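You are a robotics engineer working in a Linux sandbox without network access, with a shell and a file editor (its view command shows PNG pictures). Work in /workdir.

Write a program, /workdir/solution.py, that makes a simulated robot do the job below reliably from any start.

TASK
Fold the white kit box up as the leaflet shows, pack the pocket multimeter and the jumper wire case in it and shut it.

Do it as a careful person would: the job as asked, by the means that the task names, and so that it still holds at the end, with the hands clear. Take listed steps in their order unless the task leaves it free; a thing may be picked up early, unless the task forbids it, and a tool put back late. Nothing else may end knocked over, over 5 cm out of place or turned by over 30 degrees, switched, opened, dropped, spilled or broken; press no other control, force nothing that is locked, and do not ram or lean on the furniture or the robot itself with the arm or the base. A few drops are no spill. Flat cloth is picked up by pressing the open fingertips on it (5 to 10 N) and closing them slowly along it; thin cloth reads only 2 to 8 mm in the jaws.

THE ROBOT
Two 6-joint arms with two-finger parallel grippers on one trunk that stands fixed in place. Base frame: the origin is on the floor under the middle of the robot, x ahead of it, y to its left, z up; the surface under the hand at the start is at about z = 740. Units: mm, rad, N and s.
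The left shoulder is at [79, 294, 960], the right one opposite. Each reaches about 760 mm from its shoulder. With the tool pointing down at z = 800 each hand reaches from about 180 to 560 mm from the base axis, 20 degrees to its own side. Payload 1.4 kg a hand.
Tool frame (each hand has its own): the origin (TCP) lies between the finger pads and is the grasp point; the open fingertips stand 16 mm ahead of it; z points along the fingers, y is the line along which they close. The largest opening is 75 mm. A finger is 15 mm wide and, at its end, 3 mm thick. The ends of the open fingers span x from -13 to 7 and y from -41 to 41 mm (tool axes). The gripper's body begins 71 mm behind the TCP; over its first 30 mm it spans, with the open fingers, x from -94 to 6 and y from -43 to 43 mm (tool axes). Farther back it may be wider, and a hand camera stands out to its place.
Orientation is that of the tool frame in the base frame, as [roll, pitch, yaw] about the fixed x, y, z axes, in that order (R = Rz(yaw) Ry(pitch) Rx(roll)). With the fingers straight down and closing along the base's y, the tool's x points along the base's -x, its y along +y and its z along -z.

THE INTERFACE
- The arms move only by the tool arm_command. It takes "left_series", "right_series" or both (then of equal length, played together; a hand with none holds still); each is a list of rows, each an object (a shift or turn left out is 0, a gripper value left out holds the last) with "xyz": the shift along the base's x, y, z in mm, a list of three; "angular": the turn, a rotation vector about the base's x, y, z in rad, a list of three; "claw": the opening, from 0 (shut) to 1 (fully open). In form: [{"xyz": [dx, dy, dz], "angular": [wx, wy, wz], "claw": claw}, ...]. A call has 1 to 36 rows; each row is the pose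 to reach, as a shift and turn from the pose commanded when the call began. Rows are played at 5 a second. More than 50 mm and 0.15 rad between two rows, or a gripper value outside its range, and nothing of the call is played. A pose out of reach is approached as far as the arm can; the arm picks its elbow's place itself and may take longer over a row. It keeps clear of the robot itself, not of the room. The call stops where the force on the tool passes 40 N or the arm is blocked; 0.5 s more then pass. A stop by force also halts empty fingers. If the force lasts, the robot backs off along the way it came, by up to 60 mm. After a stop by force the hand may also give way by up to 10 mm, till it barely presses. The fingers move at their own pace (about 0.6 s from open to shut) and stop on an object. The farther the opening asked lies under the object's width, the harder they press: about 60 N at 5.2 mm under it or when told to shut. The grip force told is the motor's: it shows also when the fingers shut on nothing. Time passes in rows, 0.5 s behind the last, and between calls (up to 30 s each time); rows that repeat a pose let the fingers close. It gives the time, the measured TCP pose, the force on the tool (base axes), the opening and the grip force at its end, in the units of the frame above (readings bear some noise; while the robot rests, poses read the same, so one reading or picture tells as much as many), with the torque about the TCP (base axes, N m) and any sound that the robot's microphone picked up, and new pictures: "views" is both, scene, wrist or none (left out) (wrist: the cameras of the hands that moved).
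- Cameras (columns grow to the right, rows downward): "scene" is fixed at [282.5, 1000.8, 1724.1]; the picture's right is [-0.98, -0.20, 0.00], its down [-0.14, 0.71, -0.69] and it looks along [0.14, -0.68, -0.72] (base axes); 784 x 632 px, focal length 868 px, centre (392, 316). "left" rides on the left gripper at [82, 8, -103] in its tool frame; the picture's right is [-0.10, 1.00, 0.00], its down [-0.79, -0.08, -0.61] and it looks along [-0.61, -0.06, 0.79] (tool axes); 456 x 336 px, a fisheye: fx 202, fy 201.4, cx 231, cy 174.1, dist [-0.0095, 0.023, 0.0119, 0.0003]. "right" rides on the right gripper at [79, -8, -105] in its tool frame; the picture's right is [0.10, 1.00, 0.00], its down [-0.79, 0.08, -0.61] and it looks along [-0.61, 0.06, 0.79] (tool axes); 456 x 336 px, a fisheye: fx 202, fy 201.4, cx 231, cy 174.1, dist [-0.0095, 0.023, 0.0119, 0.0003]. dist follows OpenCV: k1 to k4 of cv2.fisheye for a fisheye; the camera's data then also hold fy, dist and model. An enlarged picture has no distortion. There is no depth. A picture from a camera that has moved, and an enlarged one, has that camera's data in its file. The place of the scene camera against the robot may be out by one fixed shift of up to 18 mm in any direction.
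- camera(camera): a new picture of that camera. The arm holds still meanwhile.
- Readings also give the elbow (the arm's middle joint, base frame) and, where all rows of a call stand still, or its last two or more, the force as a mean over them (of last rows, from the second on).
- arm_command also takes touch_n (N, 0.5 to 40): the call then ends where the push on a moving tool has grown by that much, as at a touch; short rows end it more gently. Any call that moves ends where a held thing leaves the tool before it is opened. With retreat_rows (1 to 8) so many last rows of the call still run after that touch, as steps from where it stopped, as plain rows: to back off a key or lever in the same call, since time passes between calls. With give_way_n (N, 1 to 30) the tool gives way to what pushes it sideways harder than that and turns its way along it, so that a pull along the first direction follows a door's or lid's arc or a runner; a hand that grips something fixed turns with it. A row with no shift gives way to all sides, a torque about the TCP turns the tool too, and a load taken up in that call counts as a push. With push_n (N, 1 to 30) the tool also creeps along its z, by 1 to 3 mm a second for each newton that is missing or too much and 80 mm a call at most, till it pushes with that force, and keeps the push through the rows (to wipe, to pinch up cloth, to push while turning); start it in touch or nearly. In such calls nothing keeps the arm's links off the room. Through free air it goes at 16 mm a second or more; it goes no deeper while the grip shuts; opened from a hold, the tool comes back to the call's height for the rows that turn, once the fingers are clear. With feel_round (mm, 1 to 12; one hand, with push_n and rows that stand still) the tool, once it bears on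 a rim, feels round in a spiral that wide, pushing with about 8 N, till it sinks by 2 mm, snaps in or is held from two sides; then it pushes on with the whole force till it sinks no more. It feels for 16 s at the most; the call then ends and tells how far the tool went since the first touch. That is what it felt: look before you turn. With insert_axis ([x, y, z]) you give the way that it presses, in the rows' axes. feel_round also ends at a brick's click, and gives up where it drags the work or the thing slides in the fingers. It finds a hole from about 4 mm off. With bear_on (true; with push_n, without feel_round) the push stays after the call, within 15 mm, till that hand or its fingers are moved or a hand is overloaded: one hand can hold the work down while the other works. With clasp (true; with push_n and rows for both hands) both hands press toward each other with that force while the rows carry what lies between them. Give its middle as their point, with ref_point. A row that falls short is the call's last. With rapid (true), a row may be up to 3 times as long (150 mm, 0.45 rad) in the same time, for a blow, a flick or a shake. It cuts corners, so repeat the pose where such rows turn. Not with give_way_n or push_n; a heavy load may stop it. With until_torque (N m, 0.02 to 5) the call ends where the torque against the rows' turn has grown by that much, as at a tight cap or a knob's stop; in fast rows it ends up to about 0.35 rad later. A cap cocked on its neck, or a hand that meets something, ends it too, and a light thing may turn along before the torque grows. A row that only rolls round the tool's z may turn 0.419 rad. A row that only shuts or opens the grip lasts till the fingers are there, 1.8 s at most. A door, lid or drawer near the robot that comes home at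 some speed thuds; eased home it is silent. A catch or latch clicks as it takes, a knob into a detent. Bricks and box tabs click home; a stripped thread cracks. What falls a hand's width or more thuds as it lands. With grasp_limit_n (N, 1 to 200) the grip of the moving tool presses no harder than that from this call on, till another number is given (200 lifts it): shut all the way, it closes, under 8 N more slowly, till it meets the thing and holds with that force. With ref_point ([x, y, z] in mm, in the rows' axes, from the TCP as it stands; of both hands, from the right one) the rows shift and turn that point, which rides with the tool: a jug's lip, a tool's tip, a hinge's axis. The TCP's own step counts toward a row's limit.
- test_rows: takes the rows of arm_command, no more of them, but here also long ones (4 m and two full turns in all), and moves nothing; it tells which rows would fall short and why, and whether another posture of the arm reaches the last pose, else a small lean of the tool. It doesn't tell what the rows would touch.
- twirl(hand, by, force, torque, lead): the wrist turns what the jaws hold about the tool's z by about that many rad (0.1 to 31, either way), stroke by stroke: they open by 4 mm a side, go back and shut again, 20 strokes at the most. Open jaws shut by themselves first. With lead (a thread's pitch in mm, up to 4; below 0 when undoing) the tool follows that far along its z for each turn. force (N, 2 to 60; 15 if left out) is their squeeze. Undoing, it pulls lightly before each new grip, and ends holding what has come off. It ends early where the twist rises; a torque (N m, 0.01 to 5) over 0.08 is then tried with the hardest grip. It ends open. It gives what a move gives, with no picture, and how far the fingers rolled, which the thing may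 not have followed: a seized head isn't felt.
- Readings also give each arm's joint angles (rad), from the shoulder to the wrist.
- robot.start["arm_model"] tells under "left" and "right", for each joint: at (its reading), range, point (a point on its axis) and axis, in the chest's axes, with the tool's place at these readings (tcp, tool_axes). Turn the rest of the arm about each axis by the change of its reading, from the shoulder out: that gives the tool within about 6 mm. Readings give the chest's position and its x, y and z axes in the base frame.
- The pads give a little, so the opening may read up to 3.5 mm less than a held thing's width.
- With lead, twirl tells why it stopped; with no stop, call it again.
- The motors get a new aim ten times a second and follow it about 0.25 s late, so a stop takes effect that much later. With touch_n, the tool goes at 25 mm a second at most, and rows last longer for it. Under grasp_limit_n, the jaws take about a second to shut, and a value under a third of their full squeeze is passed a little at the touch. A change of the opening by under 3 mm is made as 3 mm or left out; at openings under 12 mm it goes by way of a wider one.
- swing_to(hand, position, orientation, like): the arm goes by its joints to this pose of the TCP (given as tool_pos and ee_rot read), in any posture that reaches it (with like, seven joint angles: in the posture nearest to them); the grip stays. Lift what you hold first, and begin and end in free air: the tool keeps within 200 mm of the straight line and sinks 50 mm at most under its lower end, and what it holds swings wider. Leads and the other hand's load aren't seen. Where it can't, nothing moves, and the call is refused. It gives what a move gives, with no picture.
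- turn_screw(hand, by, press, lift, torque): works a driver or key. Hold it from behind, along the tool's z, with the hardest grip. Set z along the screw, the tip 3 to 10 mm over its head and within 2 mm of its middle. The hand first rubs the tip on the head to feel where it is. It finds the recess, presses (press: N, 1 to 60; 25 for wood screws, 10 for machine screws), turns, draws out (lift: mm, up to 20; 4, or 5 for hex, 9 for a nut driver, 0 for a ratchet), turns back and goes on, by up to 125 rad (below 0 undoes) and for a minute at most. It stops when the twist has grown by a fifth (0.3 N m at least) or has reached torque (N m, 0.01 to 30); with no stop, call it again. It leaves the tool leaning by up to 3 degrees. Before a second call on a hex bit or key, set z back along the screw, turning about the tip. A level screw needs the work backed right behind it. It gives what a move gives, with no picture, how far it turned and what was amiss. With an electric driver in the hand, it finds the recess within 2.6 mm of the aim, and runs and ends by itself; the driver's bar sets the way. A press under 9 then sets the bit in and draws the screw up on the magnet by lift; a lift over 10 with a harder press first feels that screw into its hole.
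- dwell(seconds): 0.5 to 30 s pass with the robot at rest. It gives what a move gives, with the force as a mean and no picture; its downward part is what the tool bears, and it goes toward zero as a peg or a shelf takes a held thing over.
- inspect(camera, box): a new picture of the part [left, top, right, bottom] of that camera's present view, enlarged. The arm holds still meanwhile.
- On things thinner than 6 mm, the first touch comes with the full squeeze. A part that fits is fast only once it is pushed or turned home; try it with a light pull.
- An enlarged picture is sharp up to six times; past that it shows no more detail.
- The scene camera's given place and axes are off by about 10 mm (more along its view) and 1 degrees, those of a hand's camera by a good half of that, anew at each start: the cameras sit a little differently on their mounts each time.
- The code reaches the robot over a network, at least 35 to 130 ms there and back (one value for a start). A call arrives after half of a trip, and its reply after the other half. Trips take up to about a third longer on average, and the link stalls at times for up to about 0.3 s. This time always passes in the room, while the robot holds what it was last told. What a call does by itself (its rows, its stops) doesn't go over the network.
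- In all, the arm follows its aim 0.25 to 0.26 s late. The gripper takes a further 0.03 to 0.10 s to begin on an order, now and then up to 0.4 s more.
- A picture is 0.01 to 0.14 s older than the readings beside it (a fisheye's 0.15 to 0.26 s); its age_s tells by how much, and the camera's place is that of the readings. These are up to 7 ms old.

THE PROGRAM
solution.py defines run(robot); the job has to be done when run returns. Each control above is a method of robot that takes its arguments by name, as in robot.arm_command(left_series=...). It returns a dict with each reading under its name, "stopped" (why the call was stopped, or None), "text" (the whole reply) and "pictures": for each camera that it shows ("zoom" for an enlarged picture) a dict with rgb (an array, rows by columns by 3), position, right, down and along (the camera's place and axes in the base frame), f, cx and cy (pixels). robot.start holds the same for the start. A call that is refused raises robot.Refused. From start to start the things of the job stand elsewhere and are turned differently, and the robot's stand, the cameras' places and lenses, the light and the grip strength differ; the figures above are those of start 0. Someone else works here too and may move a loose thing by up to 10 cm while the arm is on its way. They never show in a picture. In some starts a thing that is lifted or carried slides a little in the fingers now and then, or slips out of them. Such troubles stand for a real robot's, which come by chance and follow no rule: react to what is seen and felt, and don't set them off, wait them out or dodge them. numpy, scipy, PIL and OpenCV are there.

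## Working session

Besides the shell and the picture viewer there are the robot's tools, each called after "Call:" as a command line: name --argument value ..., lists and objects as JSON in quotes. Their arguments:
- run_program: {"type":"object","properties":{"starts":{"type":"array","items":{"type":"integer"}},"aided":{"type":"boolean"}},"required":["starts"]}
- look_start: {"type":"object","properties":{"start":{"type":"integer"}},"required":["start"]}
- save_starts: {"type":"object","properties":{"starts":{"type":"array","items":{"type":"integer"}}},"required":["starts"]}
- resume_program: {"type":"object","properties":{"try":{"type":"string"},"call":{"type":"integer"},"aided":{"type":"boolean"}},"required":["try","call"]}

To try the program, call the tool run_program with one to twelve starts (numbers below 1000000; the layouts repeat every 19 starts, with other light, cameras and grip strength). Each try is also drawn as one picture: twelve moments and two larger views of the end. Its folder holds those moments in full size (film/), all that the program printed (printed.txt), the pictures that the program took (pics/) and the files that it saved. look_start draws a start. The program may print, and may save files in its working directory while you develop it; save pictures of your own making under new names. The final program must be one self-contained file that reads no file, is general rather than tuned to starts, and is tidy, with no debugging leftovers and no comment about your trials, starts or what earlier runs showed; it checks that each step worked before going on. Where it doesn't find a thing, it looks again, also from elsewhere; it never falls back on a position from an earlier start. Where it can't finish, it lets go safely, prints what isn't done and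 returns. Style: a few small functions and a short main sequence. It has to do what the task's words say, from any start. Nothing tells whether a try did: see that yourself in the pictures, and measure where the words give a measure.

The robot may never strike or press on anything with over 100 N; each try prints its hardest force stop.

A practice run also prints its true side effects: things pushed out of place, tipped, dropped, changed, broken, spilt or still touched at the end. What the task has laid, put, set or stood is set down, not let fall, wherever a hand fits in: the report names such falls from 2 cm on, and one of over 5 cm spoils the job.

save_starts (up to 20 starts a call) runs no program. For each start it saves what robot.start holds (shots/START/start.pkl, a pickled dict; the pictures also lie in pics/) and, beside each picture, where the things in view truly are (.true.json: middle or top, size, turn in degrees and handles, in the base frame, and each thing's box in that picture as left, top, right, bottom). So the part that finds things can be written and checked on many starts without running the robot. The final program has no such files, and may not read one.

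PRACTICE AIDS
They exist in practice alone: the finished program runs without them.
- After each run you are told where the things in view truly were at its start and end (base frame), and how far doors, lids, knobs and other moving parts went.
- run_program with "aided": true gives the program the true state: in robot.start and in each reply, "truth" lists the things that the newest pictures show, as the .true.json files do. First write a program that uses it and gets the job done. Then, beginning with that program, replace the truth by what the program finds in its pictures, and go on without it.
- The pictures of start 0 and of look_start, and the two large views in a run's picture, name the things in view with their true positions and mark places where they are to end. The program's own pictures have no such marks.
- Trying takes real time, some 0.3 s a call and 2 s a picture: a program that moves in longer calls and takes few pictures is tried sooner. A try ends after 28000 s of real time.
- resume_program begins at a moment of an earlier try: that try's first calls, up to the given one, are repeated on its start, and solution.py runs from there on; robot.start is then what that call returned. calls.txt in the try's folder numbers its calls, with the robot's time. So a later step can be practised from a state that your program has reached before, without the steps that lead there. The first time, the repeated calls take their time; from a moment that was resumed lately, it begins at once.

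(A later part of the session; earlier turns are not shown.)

```bash
cd /workdir; cat src/d_folding.py
```

```text
# ---------------------------------------------------------------- folding

class Grasp(NamedTuple):
    """A way to come at a panel: with which hand, where along its crease, slanted how far and which way round."""
    hand: str
    along: float
    skew: float
    flip: int

    def step(self, crease, point, lean, width, finger=0, force=np.zeros(3)):
        """The fingers parallel to a panel folded by lean, with a fingertip (1 inner, -1 outer, 0 both) at the point."""
        out, slant = ray(lean), ray(self.skew)
        z = -out * slant[0] + Z * slant[1]
        x = self.flip * (out * slant[1] + Z * slant[0])
        axes = np.array([x, cross(z, x), z]).T
        corner = np.interp(x @ out, (-0.1, 0.1), (5, -8)) if abs(self.skew) < 45 else TIP[0]
        tip = np.array([corner, finger * width / 2 * (axes[:, 1] @ ray(lean + 90)), TIP[2]])
        return Step(crease @ pose(axes, point + self.along * Z - axes @ tip), width, force, tip)

    def astride(self, crease, angle, radius, width, force=np.zeros(3)):
        return self.step(crease, radius * ray(angle), angle, width, force=force)


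def grasps(hands, alongs, skews, cheap_skew=8):
    middle = np.mean(alongs)
    return [(skew / cheap_skew + abs(along - middle) / 30, Grasp(hand, along, sign * skew, -sign))
            for hand in hands for along in alongs for skew in skews for sign in (1, -1)]


def approach(rig, hand, steps, choice):
    """Go to the first of the steps, look at the box from there, and work the steps out anew."""
    rig.worker = hand
    rig.travel(hand, steps(choice)[0][0])
    look(rig, hand)
    return steps(choice)


def touching(axes, point, toward, width=0, force=0):
    """The step in which the shut fingertips, coming along `toward`, touch a face at the point and push on it."""
    corners = np.array([(x, y, 16) for x in (-8, 5) for y in (-3, 3)])
    reach = corners @ axes.T @ toward
    tip = corners[reach > reach.max() - 1].mean(0)
    return Step(pose(axes, point - axes @ tip), width, force * toward, tip)


HOLDING_PLACES = {'left': [('base', 50), ('back wall', 108), ('lid', 165)],
                  'right': [*(('base', y) for y in (50, 25, 0, -25, -60)), ('front wall', -108), ('inner wall', -158)]}


def holds(rig, hand, force=18):
    """Ways for a hand to press the box down where it lies flat, leaning out of the other hand's way."""
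    away = heading(rig.box.frame) + 90 * SIDE[hand]
    places = [(abs(x) / 30 + abs(y - 50) / 30, apply(rig.box.frames[panel], (x, y, CARD)))
              for panel, y in HOLDING_PLACES[hand] for x in (0, -45, 45)]
    return [(cost + (45 - tilt) / 5 + abs(swing) / 15 + abs(abs(roll) - 90) / 15,
             touching(pointing(away + swing, tilt, roll), place, -Z, force=force))
            for cost, place in places if place[2] < TABLE + CARD + 1.5 and on_top(rig.table, place) > 10
            for swing in (0, -30, 30) for tilt in (45, 35, 25) for roll in (90, -90, 55, -55, 125, -125)]


def room_while_held(rig, hands, moving, sweep):
    """A function that tells the room that a hand has for its steps, with the other one holding the box."""
    stands = {other(hand): [rig.arms[hand].bulk([step]) for _, step in holds(rig, hand)
                            if rig.alone(hand, [step], also=sweep) > 6] for hand in map(other, hands)}

    def room(hand, steps):
        own, bulk, between = rig.alone(hand, steps, moving=[moving]), rig.arms[hand].bulk(steps), -9
        for stand in stands[hand] if own > -2 else ():
            between = max(between, apart(bulk, stand))
            if between > min(own, 20):
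                break
        return own if own < -2 else min(own, between)

    return room


def hold(rig, hand, work, sweep=()):
    """A hand presses the box down where it leaves room for the other hand's steps and for what they sweep along."""
    arm, mate = rig.arms[hand], rig.arms[other(hand)].bulk(work)
    if not rig.idle(hand) and rig.clearance(hand, [arm.step], mate=mate, also=sweep) > 4:
        return
    step = best_of('hold the box', holds(rig, hand), lambda s: min(
        rig.clearance(hand, [s], mate=mate, also=sweep), rig.alone(hand, [s, s.lifted(60)])))
    rig.give_way(other(hand), [step.lifted(30), step])
    rig.travel(hand, step.lifted(60))
    rig.move(hand, [step.lifted(10)], pace=20, squeeze=FIRM)
    rig.move(hand, [step.lifted(-4)], pace=4)
    rig.move(hand, [step], pace=16)


class Edge(NamedTuple):
    """A panel's free edge: how far it lies from the crease, where along it and by which hands it may be taken."""
    depth: float
    alongs: tuple
    hands: tuple
    moment: float = 130  # what it takes to fold the crease, in N mm
    rock: float = 26  # by how many degrees the hand rocks to lift the edge
    slide: float = 0  # how far a finger slides toward the edge as it presses the panel over


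EDGES = {'right side': Edge(47, (-40, 0, 40), HANDS), 'left side': Edge(47, (-40, 0, 40), HANDS),
         'wall top': Edge(50.5, (-15, 0, 15), ('right',), rock=34), 'lid flap': Edge(38.3, (-30, 0, 30), ('left',)),
         'right lid wing': Edge(38.2, (50, 65, 80), ('left',), 85, slide=9),
         'left lid wing': Edge(38.2, (-50, -65, -80), ('left',), 85, slide=9)}
LOW_EDGE = 15  # an edge that lies lower over the table is nipped up before it is taken


def free_edge(box, name):
    """How far from a panel's crease its free edge lies, and at what angle. The wall's top ends with the inner wall."""
    if name != 'wall top':
        return EDGES[name].depth, box.angles[name]
    x, y, _ = apply(inverse(box.crease(name)) @ box.frames['inner wall'], (0, -179, CARD / 2))
    return np.hypot(x, y), np.degrees(np.arctan2(y, x))


def edge_height(box, name):
    depth, angle = free_edge(box, name)
    return apply(box.crease(name), depth * ray(angle))[2] - TABLE


def nip(rig, name, gap=6, force=24):
    """Raise a flat panel's edge off the table: one finger pins the card inside the crease, the other lifts the edge.

    The first lift is short, as only the very fingertip has hold. Each further one gets lower under the edge."""
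    depth, alongs, hands, _, rock, _ = EDGES[name]
    width = min(depth + gap + 20, WIDEST - 2)
    pin, level = np.array([depth + gap - width, CARD / 2, 0]), 90 - np.degrees(CARD / width)

    def pressing(grasp, lean, opening, inward=0):
        """While the hand is level, the outer finger bears some of the force."""
        crease = rig.box.crease(name)
        step = grasp.step(crease, pin, level + lean, opening, 1, -force * Z - inward * crease[:3, 0])
        return step._replace(at=step.at * (1, 1 if lean > 0 else 0.4, 1))

    def steps(grasp):
        down = pressing(grasp, -1, width)
        return [down.lifted(50), down.lifted(8), down], [pressing(grasp, rock - 3, depth + 5)]

    def shutting(*leans):
        """The hand also pushes the edge inward, as hard as the arm's softness that way allows."""
        choices = [[pressing(grasp, lean, width - gap, inward) for inward in (7, 5, 3, 1.5, 0)] for lean in leans]
        best = [min(steps, key=arm.softness) for steps in choices]
        return [step._replace(width=0, force=step.force / arm.softness(step)) for step in best]

    def lift(lean):
        """Returns whether the jaws kept hold of the edge."""
        nonlocal force
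        (_, near, down), _ = steps(grasp)
        rig.move(hand, [near], pace=20, rest=1, squeeze=FIRM)
        rig.settle(hand)
        rig.move(hand, [down.lifted(-5)], pace=4)
        stopped = rig.play(hand, [down], pace=14)
        for _ in range(3):
            before = arm.width
            stopped = stopped or rig.play(hand, shutting(-1), pace=14, rest=2, squeeze=16)
            if before - 1.5 < arm.width or arm.width < width - gap - 3:
                break
        peek(rig, ' closed', hand)
        for leans, rest in (((2, 8), 0), ((14,), 0), ((lean,), 8)):
            held = arm.width > depth - 12 and not stopped
            if held:
                stopped = rig.play(hand, shutting(*leans), 4, rest)
        held = held and bool(stopped or arm.width > depth - 12)
        force *= 0.88 if stopped else 1
        peek(rig, 'rocked', hand)
        rig.play(hand, [arm.step._replace(width=min(max(arm.width, depth) + 12, WIDEST))], rest=1)
        rig.move(hand, [arm.step.lifted(4)], pace=20)
        arm.trim *= 0
        return held

    def room(grasp):
        outer_finger = apply(rig.box.crease(name), (depth + gap, 0, grasp.along))
        return min(rig.alone(grasp.hand, sum(steps(grasp), [])), 3 * on_top(rig.table, outer_finger) - 12)

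    grasp = best_of('raise the ' + name, grasps(hands, alongs, (0, 12, 24), 2), room)
    hand, arm, lifts = grasp.hand, rig.arms[grasp.hand], 0
    if len(hands) == 1:
        hold(rig, other(hand), sum(steps(grasp), []))
    else:
        rig.park(other(hand))
    approach(rig, hand, steps, grasp)
    for _ in range(5):
        if lifts < 3:
            lifts += lift(rock if lifts else 0.73 * rock)
    rig.move(hand, [arm.step.lifted(45)], pace=20)
    angle = 24 if lifts > 1 else 10
    rig.belief.expect({name: angle / 4, 'inner wall': angle * 0.75} if name == 'wall top' else {name: angle})


def pinching(grasp, box, name, lean=84):
    """Steps that take a raised edge between the jaws: the outer pad carries it up while they close."""
    crease, (depth, now) = box.crease(name), free_edge(box, name)
    bite = min(depth * ray(now)[1] - 2, 15)
    ready = grasp.step(crease, depth * ray(now) - bite * ray(lean) + 9 * X, lean, 56, -1)
    closing, inward = [], -crease[:3, 0]
    for width in (32, 20, 11, 3):
        angle = max(now, lean - np.degrees(np.arctan2(width - 3, bite)))
        step = grasp.step(crease, depth * ray(angle) - bite * ray(lean) - ray(lean + 90), lean, width, -1)
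        closing.append(step._replace(width=0, force=2 * inward - 2 * Z if width > 11 else 2.5 * inward))
    return [ready.back(55), ready.back(8), ready, ready.moved(11 * inward)._replace(force=2 * inward)], closing, depth - bite


def grip_card(rig, hand, most=9):
    if not 1 < rig.grip(hand, 0) < most:
        raise Failed('the card does not lie flat in the jaws')


def release(rig, hand, leaving):
    rig.move(hand, leaving[:1], rest=2)
    rig.move(hand, leaving[1:], pace=20)


def pinch(rig, hand, name, opened, closing):
    if edge_height(rig.box, name) < 11:
        raise Failed(f'the {name} lies too low to be taken')
    rig.belief.expect(rolled(5, 40) if name == 'wall top' else {name: 40}, 12)
    rig.move(hand, opened[:2], pace=20)
    rig.move(hand, opened[2:3], pace=4)
    rig.settle(hand, 1.5)
    rig.move(hand, opened[3:], pace=6)
    rig.move(hand, closing[:1], pace=50, rest=7, squeeze=14)
    rig.move(hand, closing[1:], pace=4)
    rig.arms[hand].trim *= 0
    grip_card(rig, hand, 6.5)
    peek(rig, ' pinched', hand)


def swinging(grasp, crease, start, end, radius, moment=0):
    return [grasp.astride(crease, angle, radius, 0, moment / radius * crease[:3, :3] @ ray(angle + 90))
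            for angle in np.linspace(start, end, 2 + int(abs(end - start) / 10))]


def bend(rig, name, peak, force):
    """Take a raised panel between the jaws and crease it far enough over that it springs back to about upright."""
    depth, alongs, hands, moment, _, slide = EDGES[name]
    if edge_height(rig.box, name) < LOW_EDGE:
        nip(rig, name)
    radius, sweep = depth - 12, rig.box.sweep(name, (60, 90, 120, 150))
    room = room_while_held(rig, hands, name, sweep)

    def steps(grasp):
        crease = rig.box.crease(name)

        def pressing(angle, lean, width, push):
            total = moment / radius * ray(angle + 90) * (angle > 120) - push * ray(90 - 0.3 * force)
            point = (radius - slide * (angle - 125) / (peak - 125)) * ray(angle) + CARD / 2 * ray(angle - 90)
            return grasp.step(crease, point, lean, width, -1, crease[:3, :3] @ total)

        opened, closing, bitten = pinching(grasp, rig.box, name)
        down = [pressing(125, 123, 15, 0), pressing(141, 112, 15, force / 4), pressing((141 + peak) / 2, 101, 22, force * 0.6),
                pressing(peak, 92, 22, force)]
        arc = [pressing(140, 92, 26, 0), pressing(115, 92, 30, 0), pressing(0.53 * peak, 92, 34, 0)]
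        back = [down[-1].lifted(height) for height in (0, 15, 30)] if slide else arc
        return opened, closing, swinging(grasp, crease, 85, 124, bitten, moment), down, back + [back[-1].back(50)]

    grasp = best_of('bend the ' + name, grasps(hands, alongs, (0, 15, 25, 35)),
                    lambda g: room(g.hand, sum(steps(g), [])[::2]))
    hand = grasp.hand
    hold(rig, other(hand), sum(steps(grasp), [])[::2], sweep)
    opened, closing, over, down, back = approach(rig, hand, steps, grasp)
    pinch(rig, hand, name, opened, closing)
    rig.move(hand, over, pace=20)
    rig.move(hand, down[:1], pace=50, rest=1)
    peek(rig, 'in', hand)
    rig.move(hand, down[1:], pace=10)
    rig.wait(7)
    peek(rig, 'peak', hand)
    rig.arms[hand].trim *= 0
    rig.move(hand, back, pace=14)
    rig.belief.expect({name: 0.59 * peak, **{ear: -15 for ear, panel in PANELS.items() if panel.parent == name}})


def bend_flap(rig, name, peak=129):
    """Crease the flap so that it rests short of square, to spring against the front wall and hold the lid shut."""
    _, alongs, (hand,), *_ = EDGES[name]
    if edge_height(rig.box, name) < LOW_EDGE:
        nip(rig, name)

    def steps(grasp):
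        crease = rig.box.crease(name)
        opened, closing, radius = pinching(grasp, rig.box, name)
        back = swinging(grasp, crease, peak, 0.62 * peak, radius)
        loose = back[-1]._replace(width=30)
        return opened, closing, swinging(grasp, crease, 85, peak, radius), back, [loose, loose.back(50)]

    grasp = best_of('bend the flap', grasps([hand], alongs, (0, 15, 25)),
                    lambda g: rig.alone(hand, sum(steps(g), [])[::2], moving=[name]))
    hold(rig, other(hand), sum(steps(grasp)[:3], []), rig.box.sweep(name, (90, peak)))
    opened, closing, over, back, leaving = approach(rig, hand, steps, grasp)
    pinch(rig, hand, name, opened, closing)
    rig.move(hand, over, pace=20)
    rig.settle(hand, 3)
    rig.wait(7)
    peek(rig, 'peak', hand)
    rig.arms[hand].trim *= 0
    rig.move(hand, back, pace=20)
    release(rig, hand, leaving)
    rig.belief.expect({name: 0.59 * peak})


def fold_ear(rig, name, radius=39):
    """Take an ear between the jaws from above, and roll it round its upright crease.

    It is lifted a little meanwhile, so that its tip passes over the slot in the base."""
    hand, side = 'right' if 'front' in name else 'left', PANELS[name].parent
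    up, sweep = np.sign(rig.box.crease(name)[2, 2]), rig.box.sweep(name, (90, 120, 150))
    room = room_while_held(rig, [hand], side, sweep)

    def steps(choice):
        grasp, ahead, peak = choice
        crease, now = rig.box.crease(name), rig.box.angles[name]
        opened = grasp.step(crease, radius * ray(now), now + ahead, 44)
        lean = ray(max(rig.box.angles[side] - 82, 0))[1]
        over, back = ([step.moved(lean * max((step.pose[:3, 3] - crease[:3, 3]) @ crease[:3, 1], 0) * Z)
                       for step in swinging(grasp, crease, *ends, radius)] for ends in ((now + ahead, peak), (peak, 0.58 * peak)))
        loose = back[-1]._replace(width=24)
        return [opened.back(35), opened], over, back, [loose, loose.back(35)]

    options = [(abs(slant) / 5 + ahead / 4 + (peak < 150) * 20 + (150 - peak) / 4,
                (Grasp(hand, 27 * up, -up * (90 + slant), flip), ahead, peak))
               for slant in (0, -8, 8, -15, 15, -22) for flip in (1, -1) for ahead in (0, 20, 40, 55) for peak in (150, 135, 120, 90)
               if peak > min(1.7 * rig.box.angles[name] + 10, 149)]
    choice = best_of('fold the ' + name, options, lambda c: room(hand, sum(steps(c), [])[::2]))
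    hold(rig, other(hand), sum(steps(choice), [])[::2], sweep)
    coming, over, back, leaving = approach(rig, hand, steps, choice)
    rig.move(hand, coming, pace=15)
    rig.move(hand, over[:1], pace=5, squeeze=FIRM)
    grip_card(rig, hand)
    rig.move(hand, over[1:], pace=25)
    rig.wait(6)
    peek(rig, 'peak', hand)
    jammed = rig.arms[hand].width > 7
    rig.move(hand, back, pace=25)
    release(rig, hand, leaving)
    rig.belief.expect({name: 0.585 * (94 if jammed else choice[2])}, 3)


def rolled(wall, top):
    """The front wall at one angle, and another shared by the two creases at that wall's top."""
    return {'front wall': wall, 'wall top': top / 2, 'inner wall': top / 2}


def raise_front(rig, name):
    """Take the inner wall by its edge and draw the front wall up against the ears."""
    if edge_height(rig.box, 'wall top') < LOW_EDGE:
        nip(rig, 'wall top')

    def steps(grasp):
        box = rig.box
        opened, closing, radius = pinching(grasp, box, 'wall top')

        def at(wall, top, force):
            return grasp.astride(box.folded(rolled(wall, top)).crease('inner wall'), top / 2, radius - 3, 0, force)

        up = [at(wall, 82 - wall * 0.8, wall / 25 * box.frame[:3, :3] @ (0, ray(wall)[1], ray(wall)[0]))
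              for wall in np.linspace(0, 88, 8)]
        loose = at(54, 14, 0 * Z)._replace(width=30)
        return opened, closing, up, [at(70, 14, 0 * Z), at(54, 14, 0 * Z)], [loose, loose.back(50)]

    grasp = best_of('raise the ' + name, grasps(['right'], (-15, 0, 15), (0, 15, 25)),
                    lambda g: rig.alone('right', sum(steps(g), [])[::2], moving=[name]))
    hold(rig, 'left', sum(steps(grasp), [])[::2])
    opened, closing, up, back, leaving = approach(rig, 'right', steps, grasp)
    pinch(rig, 'right', 'wall top', opened, closing)
    rig.move('right', up, pace=12)
    rig.wait(6)
    peek(rig, 'peak', 'right')
    rig.move('right', back, pace=12)
    release(rig, 'right', leaving)
    rig.belief.expect(rolled(50, 24))


def roll_over(rig):
    """One finger rolls the inner wall over the ears, the other backs the front wall; then they squeeze both."""
    def steps(grasp):
        box, crease = rig.box, rig.box.crease('front wall')

        def at(inward, height, width, lean=90, push=(0, 0), finger=1):
            return grasp.step(crease, np.array([-inward, height, 0]), lean, width, finger, -crease[:3, :3] @ (*push, 0))

        def behind(wall, off, lean):
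            inner = inverse(crease) @ box.folded({'front wall': wall}).frames['inner wall']
            outward, height, _ = apply(inner, (0, -163.3, CARD / 2 - off))
            return at(-outward, height, 56, lean)

        def under(wall, off, lean, width, push=(0, 0)):
            outward, height, _ = 30 * ray(wall) + (CARD / 2 + off) * ray(wall - 90)
            return at(-outward, height, width, lean, push, -1)

        now = box.angles['front wall']
        if box.angles['wall top'] + box.angles['inner wall'] < 70:
            near = behind(now, 24, 75)
            over = [behind(now, 10, 75), behind(70, 9, 85), behind(90, 6, 90),
                    at(28, 63, 56, push=(1, 4)), at(30, 48, 56, push=(1, 6)), at(29, 36, 48, push=(0, 7))]
        else:  # a wall that is curled already has to be raised by the outer finger
            near = under(min(now, 55), 12, 55, 74)
            over = [under(min(now, 55), 0, 55, 74), under(70, 0, 55, 74, (3, -1)), under(90, 0, 55, 74, (4, 0)),
                    under(90, 0, 55, 44, (4, 0)), under(90, 0, 73, 38, (3, 4)), under(90, 0, 90, 34, (2, 7))]
        down = [at(24, 26, 28, push=(0, 7)), at(16, 12, 19, push=(0, 5)), at(8, 8, 11, push=(0, 2))]
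        down = [step._replace(width=0) for step in down]
        return [near.back(60), near], over, down, [down[-1]._replace(force=-15 * Z)]

    def room(grasp):
        way, shut = sum(steps(grasp), []), rig.box.folded(rolled(90, 180))
        mate = rig.arms['right'].bulk(way[-1:])
        return min(rig.alone('right', way[:-2], moving=['front wall']),
                   max(rig.clearance('left', sum(propping(rig, step), [])[::2], shut, mate=mate) for _, step in props(rig)[::5]))

    grasp = best_of('roll the wall over', grasps(['right'], (-45, 0, 45), (0, 12, 24), 3), room)
    hold(rig, 'left', sum(steps(grasp), []))
    coming, over, squeezing, holding = approach(rig, 'right', steps, grasp)
    rig.belief.expect(rolled(55, 100), 15)
    rig.move('right', coming, pace=20)
    rig.move('right', over, pace=10)
    peek(rig, 'over', 'right')
    rig.move('right', squeezing[:1], pace=10, rest=3, squeeze=10)
    rig.move('right', squeezing[1:], pace=6, rest=6, squeeze=FIRM)
    rig.move('right', holding, pace=14)
    peek(rig, 'squeezed', 'right')
    if not 6 < rig.arms['right'].width < 16:
        raise Failed('the inner wall did not come down')
    rig.belief.expect({'front wall': 90, 'wall top': 60, 'inner wall': 120}, 4)


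def props(rig, opening=14):
    """Ways for the left hand to stand one fingertip on the base, with the other against the inner wall."""
    options = []
    for swing, tilt, roll, x in itertools.product((0, -20, 20), (45, 55, 35), (90, -90), (0, -45, 45)):
        axes = pointing(heading(rig.box.frame) + 90 + swing, tilt, roll)
        corners = np.array([(a, b * (opening / 2 + 3), 16) for a in (-8, 5) for b in (-1, 1)])
        local = corners @ axes.T @ rig.box.frame[:3, :3]
        lowest = corners[np.argsort(local[:, 2])[:2]].mean(0)
        place = apply(rig.box.frame, (x, -73.3 - local[:, 1].min(), CARD - local[:, 2].min()))
        options.append((abs(swing) / 5 + abs(tilt - 45) / 3, Step(pose(axes, place), opening, -20 * Z, lowest)))
    return options


def propping(rig, step):
    inward = rig.box.frame[:3, 1]
    return ([step.lifted(25).moved(50 * inward), step.lifted(6).moved(12 * inward)],
            [step.lifted(4)._replace(force=-3 * inward), step._replace(force=-3 * inward - 3 * Z)],
            [step._replace(force=-3 * inward + step.force)])


def prop(rig):
    """The left hand takes the inner wall over from the right one, and holds the base down beside it."""
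    def steps(number):
        return propping(rig, props(rig)[number][1])

    number = best_of('prop the inner wall', [(cost, k) for k, (cost, _) in enumerate(props(rig))],
                     lambda k: rig.clearance('left', sum(steps(k), [])[::2]) + 3)
    coming, against, pressing = approach(rig, 'left', steps, number)
    rig.move('left', coming, pace=15)
    rig.move('left', against, pace=4)
    rig.move('left', pressing, pace=16)
    peek(rig, 'propped', 'left')


def press_home(rig):
    """Press on the front wall's top, and spread the left fingers against the inner wall, till its tabs click."""
    def steps(choice):
        x, azimuth, tilt, roll = choice
        axes = pointing(heading(rig.box.frame) + azimuth, tilt, roll - azimuth)
        step = Step(pose(axes, apply(rig.box.frame, (x, -72.5, 53)) - axes @ TIP), 0, -28 * Z)
        return [step.lifted(30), step.lifted(8)], [step]

    def spread(*widths):
        for width in widths:
            if not rig.clicks:
                rig.move('left', [propped._replace(width=width)], rest=2)
                peek(rig, 'push', 'left')

    def close_up():
        """Each push drives the left fingertip back a little. Slide it up to the inner wall again."""
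        if not rig.clicks:
            rig.move('left', [propped.lifted(1)._replace(force=-6 * inward)], pace=16, rest=2)
            rig.move('left', [propped], pace=16)
            peek(rig, 'seated', 'left')

    propped, inward = rig.arms['left'].step, rig.box.frame[:3, 1]
    loose = rig.arms['right'].step.lifted(0)._replace(width=40)
    rig.move('right', [loose], rest=2, squeeze=FIRM)
    rig.move('right', [loose.lifted(75)], pace=20)
    options = [(tilt / 3 + abs(x) / 30 + abs(abs(roll) - 90) / 10, (x, azimuth, tilt, roll))
               for tilt, azimuth in ((0, 0), (15, -45), (15, -135), (25, 180), (25, 0))
               for roll in (90, -90, 55, -55, 125, -125) for x in (0, -45, 45)]
    choice = best_of('press the wall home', options, lambda c: rig.clearance('right', sum(steps(c), [])[::2]))
    coming, (middle,) = approach(rig, 'right', steps, choice)
    rig.move('right', coming, pace=10)
    for offset, force, width in ((0, 24, 14), (0, 28, 18), (-3, 28, 21), (2, 30, 18), (-5, 30, 14), (4, 28, 21)):
        step = middle.moved(offset * inward)
        spread(width)
        rig.move('right', [step.lifted(8)], pace=10)
        rig.settle('right', 1.5)
        rig.move('right', [step._replace(force=-3 * Z)], pace=4)
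        rig.move('right', [step._replace(force=-force * Z)], pace=12)
        peek(rig, 'press', 'right')
        spread(18, 22, 16, 26, 14)
        close_up()
        spread(21, 14)
        rig.move('right', [step.lifted(0), step.lifted(8)], pace=20)
        if rig.clicks:
            break
    rig.move('right', [step.lifted(60)], pace=20)
    rig.move('left', [propped], rest=2)
    rig.move('left', [propped.lifted(0), propped.back(60)], pace=20)


LOCKED = {'front wall': 89, 'wall top': 80, 'inner wall': 99}


def lock_front(rig, name):
    rig.clicks = 0
    roll_over(rig)
    try:
        prop(rig)
        press_home(rig)
    finally:
        rig.belief.expect(LOCKED if rig.clicks else rolled(50, 104), 5 if rig.clicks else 10)


def raise_lid(rig, name):
    """Take the lid by a wing and draw the back wall up against the ears."""
    def steps(choice):
        box, (wing, grasp) = rig.box, choice

        def at(wall, lid, force=0):
            raised = box.folded({name: wall, 'lid': lid})
            return grasp.astride(raised.crease(wing), box.angles[wing], 25, 0, force * raised.frames['lid'][:3, 2])

        up = [at(wall, wall / 12, wall / 90) for wall in np.linspace(box.angles[name], 64, 9)]
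        opened, loose = up[0]._replace(width=40), at(38, 0)._replace(width=30)
        return [opened.back(50), opened], up, [at(50, 0), at(38, 0)], [loose, loose.back(45)]

    options = [(abs(skew - 35) / 8, (wing, Grasp('left', side * along, side * skew, flip)))
               for wing, side in (('right lid wing', 1), ('left lid wing', -1))
               for along in (40, 60) for skew in (30, 38, 46) for flip in (1, -1)]
    choice = best_of('raise the lid', options, lambda c: rig.alone('left', sum(steps(c), [])[::2], moving=[name]))
    hold(rig, 'right', steps(choice)[1], rig.box.sweep(name, (45, 75)))
    coming, up, back, leaving = approach(rig, 'left', steps, choice)
    rig.move('left', coming, pace=12)
    grip_card(rig, 'left')
    rig.move('left', up, pace=20)
    rig.wait(6)
    peek(rig, 'peak', 'left')
    rig.move('left', back, pace=20)
    release(rig, 'left', leaving)
    rig.belief.expect({name: 24, 'lid': 0}, 5)
```

```bash
cd /workdir; cat src/f_job.py; cat src/e_packing.py
```

```text
# ---------------------------------------------------------------- the job

BEST_PLACE = np.array([382, 55, -2])  # where both arms reach all round the box
NEAREST = 212  # nearer to the robot, its stand is in the hands' way
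TRIES = 6


def station(rig, name):
    """The best place for the box to work on a panel, and how much better it is than the present one.

    The base has to lie on the table, and so has an edge that is to be nipped up, and nothing may come near the leaflet."""
    box, name = Box(pose(), rig.box.angles), 'wall top' if name == 'front wall' else name
    rim, borne = edge_points(box, slice(None, None, 8)), [(x, y, 0) for x in (-85, 85) for y in (-70, 70)]
    if name in EDGES and edge_height(rig.box, name) < LOW_EDGE:
        borne.append(apply(box.crease(name), (EDGES[name].depth + 18, 0, EDGES[name].alongs[1])))

    def cost(place):
        frame = on_table(*place)
        points = apply(frame, borne)
        lacks = (-on_top(rig.table, points).min(), NEAREST - points[:, 0].min(),
                 22 - gap([rig.things['leaflet']], apply(frame, rim)))
        return np.linalg.norm((place - BEST_PLACE) * (1, 0.7, 3)) + 4 * np.maximum(lacks, 0).sum()

    best = min(BEST_PLACE + np.mgrid[-40:61:5, -30:31:15, -14:11:2].reshape(3, -1).T, key=cost)
    return on_table(*best), cost(rig.belief.mean[PLACE_PART]) - cost(best)


def route(rig, goal):
    """The box at places along a way to the goal that keeps clear of the leaflet."""
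    start, shares = rig.box.frame, np.linspace(0, 1, 9)
    routes = [(bow / 5 + abs(power - 1), [
        Box(pose(blend(start, goal, s ** power)[:3, :3], blend(start, goal, s)[:3, 3] - bow * np.sin(np.pi * s) * X),
            rig.box.angles) for s in shares]) for bow in (0, 25, 50) for power in (1, 0.5, 2)]
    return max(routes, key=lambda r: min(gap([rig.things['leaflet']], edge_points(box)) - r[0] for box in r[1][1:]))[1]


def carry(rig, walls, way):
    """Take the box by a standing wall and slide it along the way."""
    def steps(choice):
        wall, grasp = choice
        held = [grasp.astride(box.crease(wall), box.angles[wall], 27, 0) for box in [rig.box] + way[1:]]
        opened, loose = (step._replace(width=30) for step in (held[0], held[-1]))
        return [opened.back(50), opened], held[1:], [loose, loose.back(50)]

    def room(choice):
        coming, _, leaving = steps(choice)
        return min(rig.alone(choice[1].hand, part, box=box, moving=[choice[0]])
                   for part, box in ((coming, way[0]), (leaving, way[-1])))

    options = [(cost, (wall, grasp)) for wall in walls for cost, grasp in grasps(HANDS, (-35, 0, 35), (0, 15, 25, 35))]
    choice = best_of('move the box', options, room)
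    hand = choice[1].hand
    rig.park(other(hand))
    coming, held, leaving = approach(rig, hand, steps, choice)
    rig.move(hand, coming, pace=15)
    grip_card(rig, hand)
    rig.move(hand, held, pace=15, rest=1)
    release(rig, hand, leaving)
    rig.belief.reset(PLACE_PART, (*way[-1].frame[:2, 3], heading(way[-1].frame)), (5, 5, 2))
    overview(rig)


def bring_near(rig, panel):
    """Once a wall stands to take it by, slide the box to where it is best worked on. Items in its way go aside."""
    walls = [name for name in ('right side', 'left side') if rig.box.angles[name] > 70]
    goal, gain = station(rig, panel)
    if walls and gain > 16:
        way = route(rig, goal)
        for name in ITEM_SIZES:
            sole = apply(rig.things[name].frame, ITEM_SOLE) + 2 * Z
            if not packed(rig, name) and min(gap(box.blocks(), sole) - margin for box, margin in zip(way[1:], [8] * 7 + [25])) < 0:
                set_aside(rig, name, way)
                debug_done(rig, 'aside ' + name)
        carry(rig, walls, way)
        debug_done(rig, 'carried')


def packed(rig, name):
    """Whether an item lies in its half of the box, clear of where the lid's flap and wings come down."""
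    sole = apply(inverse(rig.box.frame) @ rig.things[name].frame, ITEM_SOLE)
    return (np.abs(sole - SLOTS[name])[:, :2] < (44, 72)).all()


def withdraw(rig):
    """Lower a held item, open the jaws and take both hands off the work."""
    for hand, arm in rig.arms.items():
        if arm.step.width == 0 and arm.width > 40:
            rig.play(hand, [Step(arm.pose, 0).lifted(TABLE + 22 - arm.pose[2, 3])], pace=8, rest=2)
        if arm.pose[2, 3] < TABLE + 90:
            loose = Step(arm.pose, min(max(arm.width + 14, arm.step.width), WIDEST))
            rig.play(hand, [loose], rest=2)
            rig.play(hand, [loose.back(35), loose.back(35).lifted(40)], pace=15)


def achieve(rig, name, done, action, *arguments):
    """Do a step, and look at what has come of it, until it is done. done is told how often it has been repeated."""
    for attempt in range(TRIES):
        if done(max(attempt - 1, 0)):
            return
        try:
            bring_near(rig, name)
            action(rig, name, *arguments)
        except (Failed, rig.robot.Refused) as trouble:
            print(f'Trying again, as {trouble}.')
            withdraw(rig)
        picture = overview(rig, ['back wall'] * (name == 'lid') + [name] * (name in PANELS))
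        for item in ITEM_SIZES:
            if item in rig.astray or gone(rig, item, picture):
                seek(rig, item)
        debug_done(rig, action.__name__ + ' ' + name)
    if not done(TRIES - 1):
        raise Failed(f'the {name} is not in its place')


def fold(rig, name, least, action, *arguments):
    """Fold a crease to some angle at least. One that will not go that far may stay a little short of it."""
    achieve(rig, name, lambda repeats: rig.box.angles[name] > least - 2 * repeats, action, *arguments)


def fold_up(rig):
    sides = ['right side', 'left side']
    for name in sides if rig.box.frame[0, 3] < 400 else sides[::-1]:
        fold(rig, name, 83, bend, 153, 17)
    for name in ('right front ear', 'left front ear'):
        fold(rig, name, 83, fold_ear)
    fold(rig, 'front wall', 35, raise_front)
    achieve(rig, 'front wall', lambda _: rig.box.angles['front wall'] > 84, lock_front)  # unlocked, it springs back
    rig.belief.expect(LOCKED, 3)
    for name in ('left back ear', 'right back ear'):
        fold(rig, name, 83, fold_ear)
    for name in ('right lid wing', 'left lid wing'):
        fold(rig, name, 93, bend, 165, 11)
    fold(rig, 'lid flap', 68, bend_flap)
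    fold(rig, 'back wall', 15, raise_lid)


def pack_up(rig):
    for name in SLOTS:
        achieve(rig, name, lambda _: packed(rig, name), pack)


def shut_up(rig):
    achieve(rig, 'lid', lambda _: rig.box.angles['back wall'] + rig.box.angles['lid'] > 176, shut_lid)


STAGES = (('finding the things', survey), ('folding the box up', fold_up), ('packing it', pack_up), ('shutting it', shut_up))


def run(robot):
    rig = Rig(robot)
    for number, (_, stage) in enumerate(STAGES):
        try:
            stage(rig)
        except (Failed, robot.Refused) as trouble:
            print(f'Stopped, as {trouble}. Not done:', ', '.join(name for name, _ in STAGES[number:]))
            with contextlib.suppress(Failed, robot.Refused):
                withdraw(rig)
            break
    else:
        print('The box is folded up, packed and shut.')
    for hand in HANDS:
        with contextlib.suppress(Failed, robot.Refused):
            rig.park(hand)


# ---------------------------------------------------------------- packing and shutting

SLOTS = {'pocket multimeter': (42, 4, CARD), 'jumper wire case': (-42, 4, CARD)}
ITEM_SOLE = np.array([(x, y, 0) for x in (-28, 0, 28) for y in np.linspace(-58, 58, 7)])


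def gap(blocks, points):
    return min([block.gaps(np.pad(points, ((0, 0), (0, 1)))).min() for block in blocks], default=np.inf)


def taking(frame, flip, tilt, along, cant=0):
    """The step in which the open jaws stand astride a thing's width, tilted along its length and canted across it."""
    axes = (frame @ turn(X, tilt) @ turn(Y, cant) @ turn(Z, 90 * flip) @ turn(Y, 180))[:3, :3]
    return Step(pose(axes, apply(frame, (0, along, 4 + abs(tilt) / 8 + abs(cant) / 2)) - axes @ TIP), WIDEST)


def low_way(rig, name, take, put):
    """Steps that carry an item no higher than it must go to clear what lies on its way."""
    blocks = rig.box.blocks() + [block for block in rig.things.values() if block.name != name]
    sole = apply(inverse(take.pose) @ rig.things[name].frame, ITEM_SOLE * (1.3, 1.1, 1))
    way = [chain('right', q)[0] for q in np.linspace(joints_for('right', take.pose), joints_for('right', put.pose), 16)]
    way = [shift(0, 0, take.pose[2, 3] - T[2, 3]) @ T for T in way]
    rises = [next((rise for rise in (18, 40) if gap(blocks, apply(T, sole) + rise * Z) > 11), 70) for T in way]
    return [Step(T, 0).lifted(max(rises[max(k - 1, 0):k + 2])) for k, T in enumerate(way)]


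def bear(rig, name, steps, pace):
    """Lead the held item through the steps, but stop as soon as it is lost."""
    arm = rig.arms['right']
    for _ in range(3):
        steps = rig.play('right', steps, pace=pace)
        if arm.width < ITEM_SIZES[name][0] - 8:
            rig.things[name] = item_at(name, on_table(*arm.pose[:2, 3], heading(rig.things[name].frame)))
            raise Failed(f'the {name} slipped out')
        if not steps:
            return
    raise Failed(f'the {name} is held up')


def slid(rig, item, face):
    """How a held item has moved in the jaws since they showed this face. Both are given in the tool's frame."""
    picture = Picture(rig, 'right')
    picture.frame = rig.arms['right'].mount
    frames = [item.frame @ shift(0, 0, rise) @ turn(X, pitch) for rise in range(-16, 9, 2) for pitch in range(-30, 31, 3)]
    found = recognise(item, face, picture, frames, 30) or item
    debug(' slid', (inverse(item.frame) @ found.frame)[:3, 3], np.degrees(rotvec((inverse(item.frame) @ found.frame)[:3, :3])))
    return found.frame @ inverse(item.frame)


def pick_up(rig, name, take):
    """Grip an item. Returns it in the tool's frame, with the face that it shows to the camera there."""
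    arm, item = rig.arms['right'], rig.things[name]
    rig.move('right', [take.back(70), take.back(30)], pace=20, squeeze=FIRM)
    rig.settle('right', 1.5)
    rig.move('right', [take], pace=8)
    if abs(rig.grip('right', 0, 30) - ITEM_SIZES[name][0]) > 5:
        raise Failed(f'the jaws missed the {name}')
    peek(rig, 'taken', 'right')
    arm.trim *= 0
    picture, held = Picture(rig, 'right'), item._replace(frame=inverse(take.pose) @ item.frame)
    picture.frame = arm.mount
    return held, face_of(held, picture)


def set_down(rig, name, put):
    loose = put._replace(width=ITEM_SIZES[name][0] + 10)
    bear(rig, name, [put.lifted(12)], 15)
    rig.settle('right', 1.5)
    bear(rig, name, [put.lifted(-2)._replace(force=-2 * Z)], 4)
    peek(rig, 'down', 'right')
    rig.grip('right', loose.width)
    rig.move('right', [loose.back(70)], pace=20)


def transfer(rig, name, goals):
    """Pick an item up and set it down at one of the goals, which are pairs of cost and frame."""
    def taking_room(way):
        take = taking(rig.things[name].frame, *way)
        return rig.alone('right', [take, take.back(70)], but=[name])

    def putting_room(put):
        return rig.alone('right', [put.lifted(70), put._replace(width=ITEM_SIZES[name][0] + 10)], but=[name])

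    ways = [(abs(tilt) / 4 + along / 4 + abs(cant), (flip, tilt, along * -np.sign(tilt), cant))
            for flip in (1, -1) for tilt in (0, 15, -15, 30, -30, 45, -45, 55, -55) for along in (0, 25, 38)[:3 if tilt else 1]
            for cant in (0, 6, -6, 12, -12)]
    rooms = {way: taking_room(way) for _, way in ways}
    options = [(cost + extra, (goal, way)) for cost, way in ways if rooms[way] > -2 for extra, goal in goals]
    goal, way = best_of('carry the ' + name, options, lambda c: min(rooms[c[1]], putting_room(taking(c[0], *c[1][:3]))))
    rig.worker = 'right'
    rig.park('left')
    rig.travel('right', taking(rig.things[name].frame, *way).back(70))
    rig.astray.add(name)
    picture = Picture(rig, 'right')
    if not spot(rig, name, picture) or taking_room(way) < -2:
        raise Failed(f'the {name} is not where it was')
    rig.faces[name] = face_of(rig.things[name], picture)
    take, put = taking(rig.things[name].frame, *way), taking(goal, *way[:3])._replace(width=0)
    held, face = pick_up(rig, name, take)
    bear(rig, name, low_way(rig, name, take, put), 25)
    peek(rig, 'carried', 'right')
    level = put._replace(pose=put.pose @ inverse(slid(rig, held, face)))
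    set_down(rig, name, level if putting_room(level) > 0 else put.moved(level.pose[:3, 3] - put.pose[:3, 3]))
    rig.things[name] = item_at(name, goal)
    seek(rig, name)


def set_aside(rig, name, boxes):
    """Put an item where the right hand reaches it well, clear of the box in each of these places."""
    blocks = sum((box.blocks() for box in boxes), [block for block in rig.things.values() if block.name != name])
    spots = sorted(itertools.product(range(280, 541, 20), range(-400, -179, 20), range(0, 180, 45)),
                   key=lambda spot: np.hypot(spot[0] - 380, spot[1] + 260))
    free = (spot for spot in spots for sole in [apply(on_table(*spot), ITEM_SOLE)]
            if on_top(rig.table, sole).min() > 12 and gap(blocks, sole + 2 * Z) > 32)
    transfer(rig, name, [(k / 4, on_table(x, y, yaw + turned))
                         for k, (x, y, yaw) in enumerate(itertools.islice(free, 12)) for turned in (0, 180)])


def pack(rig, name):
    try:
        transfer(rig, name, [(0, rig.box.frame @ shift(*SLOTS[name]) @ turn(Z, yaw)) for yaw in (0, 180)])
    except NoRoom:
        set_aside(rig, name, [rig.box])


def pushing(box, axes, wall, lid, radius):
    """The step in which a finger's back bears on the lid from behind."""
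    frame = box.folded({'back wall': wall, 'lid': lid}).frames['lid']
    if wall + lid >= 90:
        return touching(axes, apply(frame, (0, 128.7 + radius, 0)), frame[:3, 2])
    corner = apply(frame, (0, 283, 0))
    return touching(axes, corner - (153 - radius) * Z + 3 * box.frame[:3, 1], -box.frame[:3, 1])


def horn_at(box, tilt, roll, x, depth=8):
    """The step in which the shut fingers lie over the front wall's inner edge, as a ramp for the flap."""
    axes = pointing(heading(box.frame) - 90, tilt, roll)
    under = np.array([-1.5, -np.sign(axes[2, 1]) * (3.2 + depth * 0.22), 16 - depth])
    return Step(pose(axes, apply(box.frame, (x, -73.9, 51.5)) - axes @ under), 0)


def shut_lid(rig, name):
    """The left hand swings the lid over and presses it down, while the right one guides its flap in."""
    def horning(choice):
        horn, outward = horn_at(rig.box, *choice), -6 * rig.box.frame[:3, 1]
        return [horn.moved(30 * Z - outward), horn.moved(-outward)], [horn._replace(force=-2 * Z), horn.back(40)]

    def closing(choice):
        box, (roll, lean) = rig.box, choice
        wall, lid = box.angles['back wall'], box.angles[name]

        def at(wall, lid):
            share = np.clip((wall + lid - 100) / 50, 0, 1)
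            return pushing(box, pointing(heading(box.frame) + 90, lean * share, roll), wall, lid, 125 - 20 * share)

        first = at(wall, lid).moved(22 * box.frame[:3, 1])
        up = [at(angle, lid) for angle in np.linspace(wall, 90, 5)]
        return [first.lifted(50), first], up + [at(90, angle) for angle in np.linspace(lid, 68, 8)], [at(90, 78), at(90, 90)]

    def room(choice):
        horn, (coming, over, down) = horning(choice[0])[1], closing(choice[1])
        return min(rig.clearance('left', (coming + over)[::2] + down, moving=['back wall'], mate=rig.arms['right'].bulk(horn)),
                   rig.alone('right', horn))

    options = [(tilt - 30 + abs(x) / 8 + (lean - 25) / 3, ((tilt, flip, x), (roll, lean))) for tilt, flip, x, roll, lean
               in itertools.product((30, 35), (90, -90), (0, -25, 25), (90, -90), (25, 35))]
    choice = best_of('shut the lid', options, room)
    coming, (horn, withdrawn) = approach(rig, 'right', horning, choice[0])
    rig.move('right', coming, pace=8, squeeze=FIRM)
    rig.settle('right')
    rig.move('right', [horn], pace=3)
    peek(rig, 'horn', 'right')
    coming, over, (almost, shut) = approach(rig, 'left', closing, choice[1])
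    ahead = -rig.box.frame[:3, 1]
    rig.belief.expect({'back wall': 50, name: 30}, 12)
    rig.move('left', coming, pace=15, squeeze=FIRM)
    rig.move('left', over, pace=12)
    peek(rig, 'over', 'left')
    for force in (2, 5, 8, 12):
        rig.move('left', [almost._replace(force=force * (ahead / 4 - Z))], pace=8, rest=2)
    peek(rig, 'pressed', 'left')
    rig.move('left', [shut._replace(force=8 * (ahead / 3 - Z))], pace=8)
    rig.move('right', [withdrawn], pace=5)
    peek(rig, 'out', 'left')
    rig.park('right')
    rig.move('left', [shut._replace(force=12 * (ahead / 3 - Z))], pace=8)
    rig.wait(6)
    rig.move('left', [shut], pace=10)
    rig.move('left', [shut.lifted(12)], pace=4)
    rig.move('left', [shut.lifted(90)], pace=10)
    rig.belief.expect({'back wall': 88, name: 93}, 3)
```

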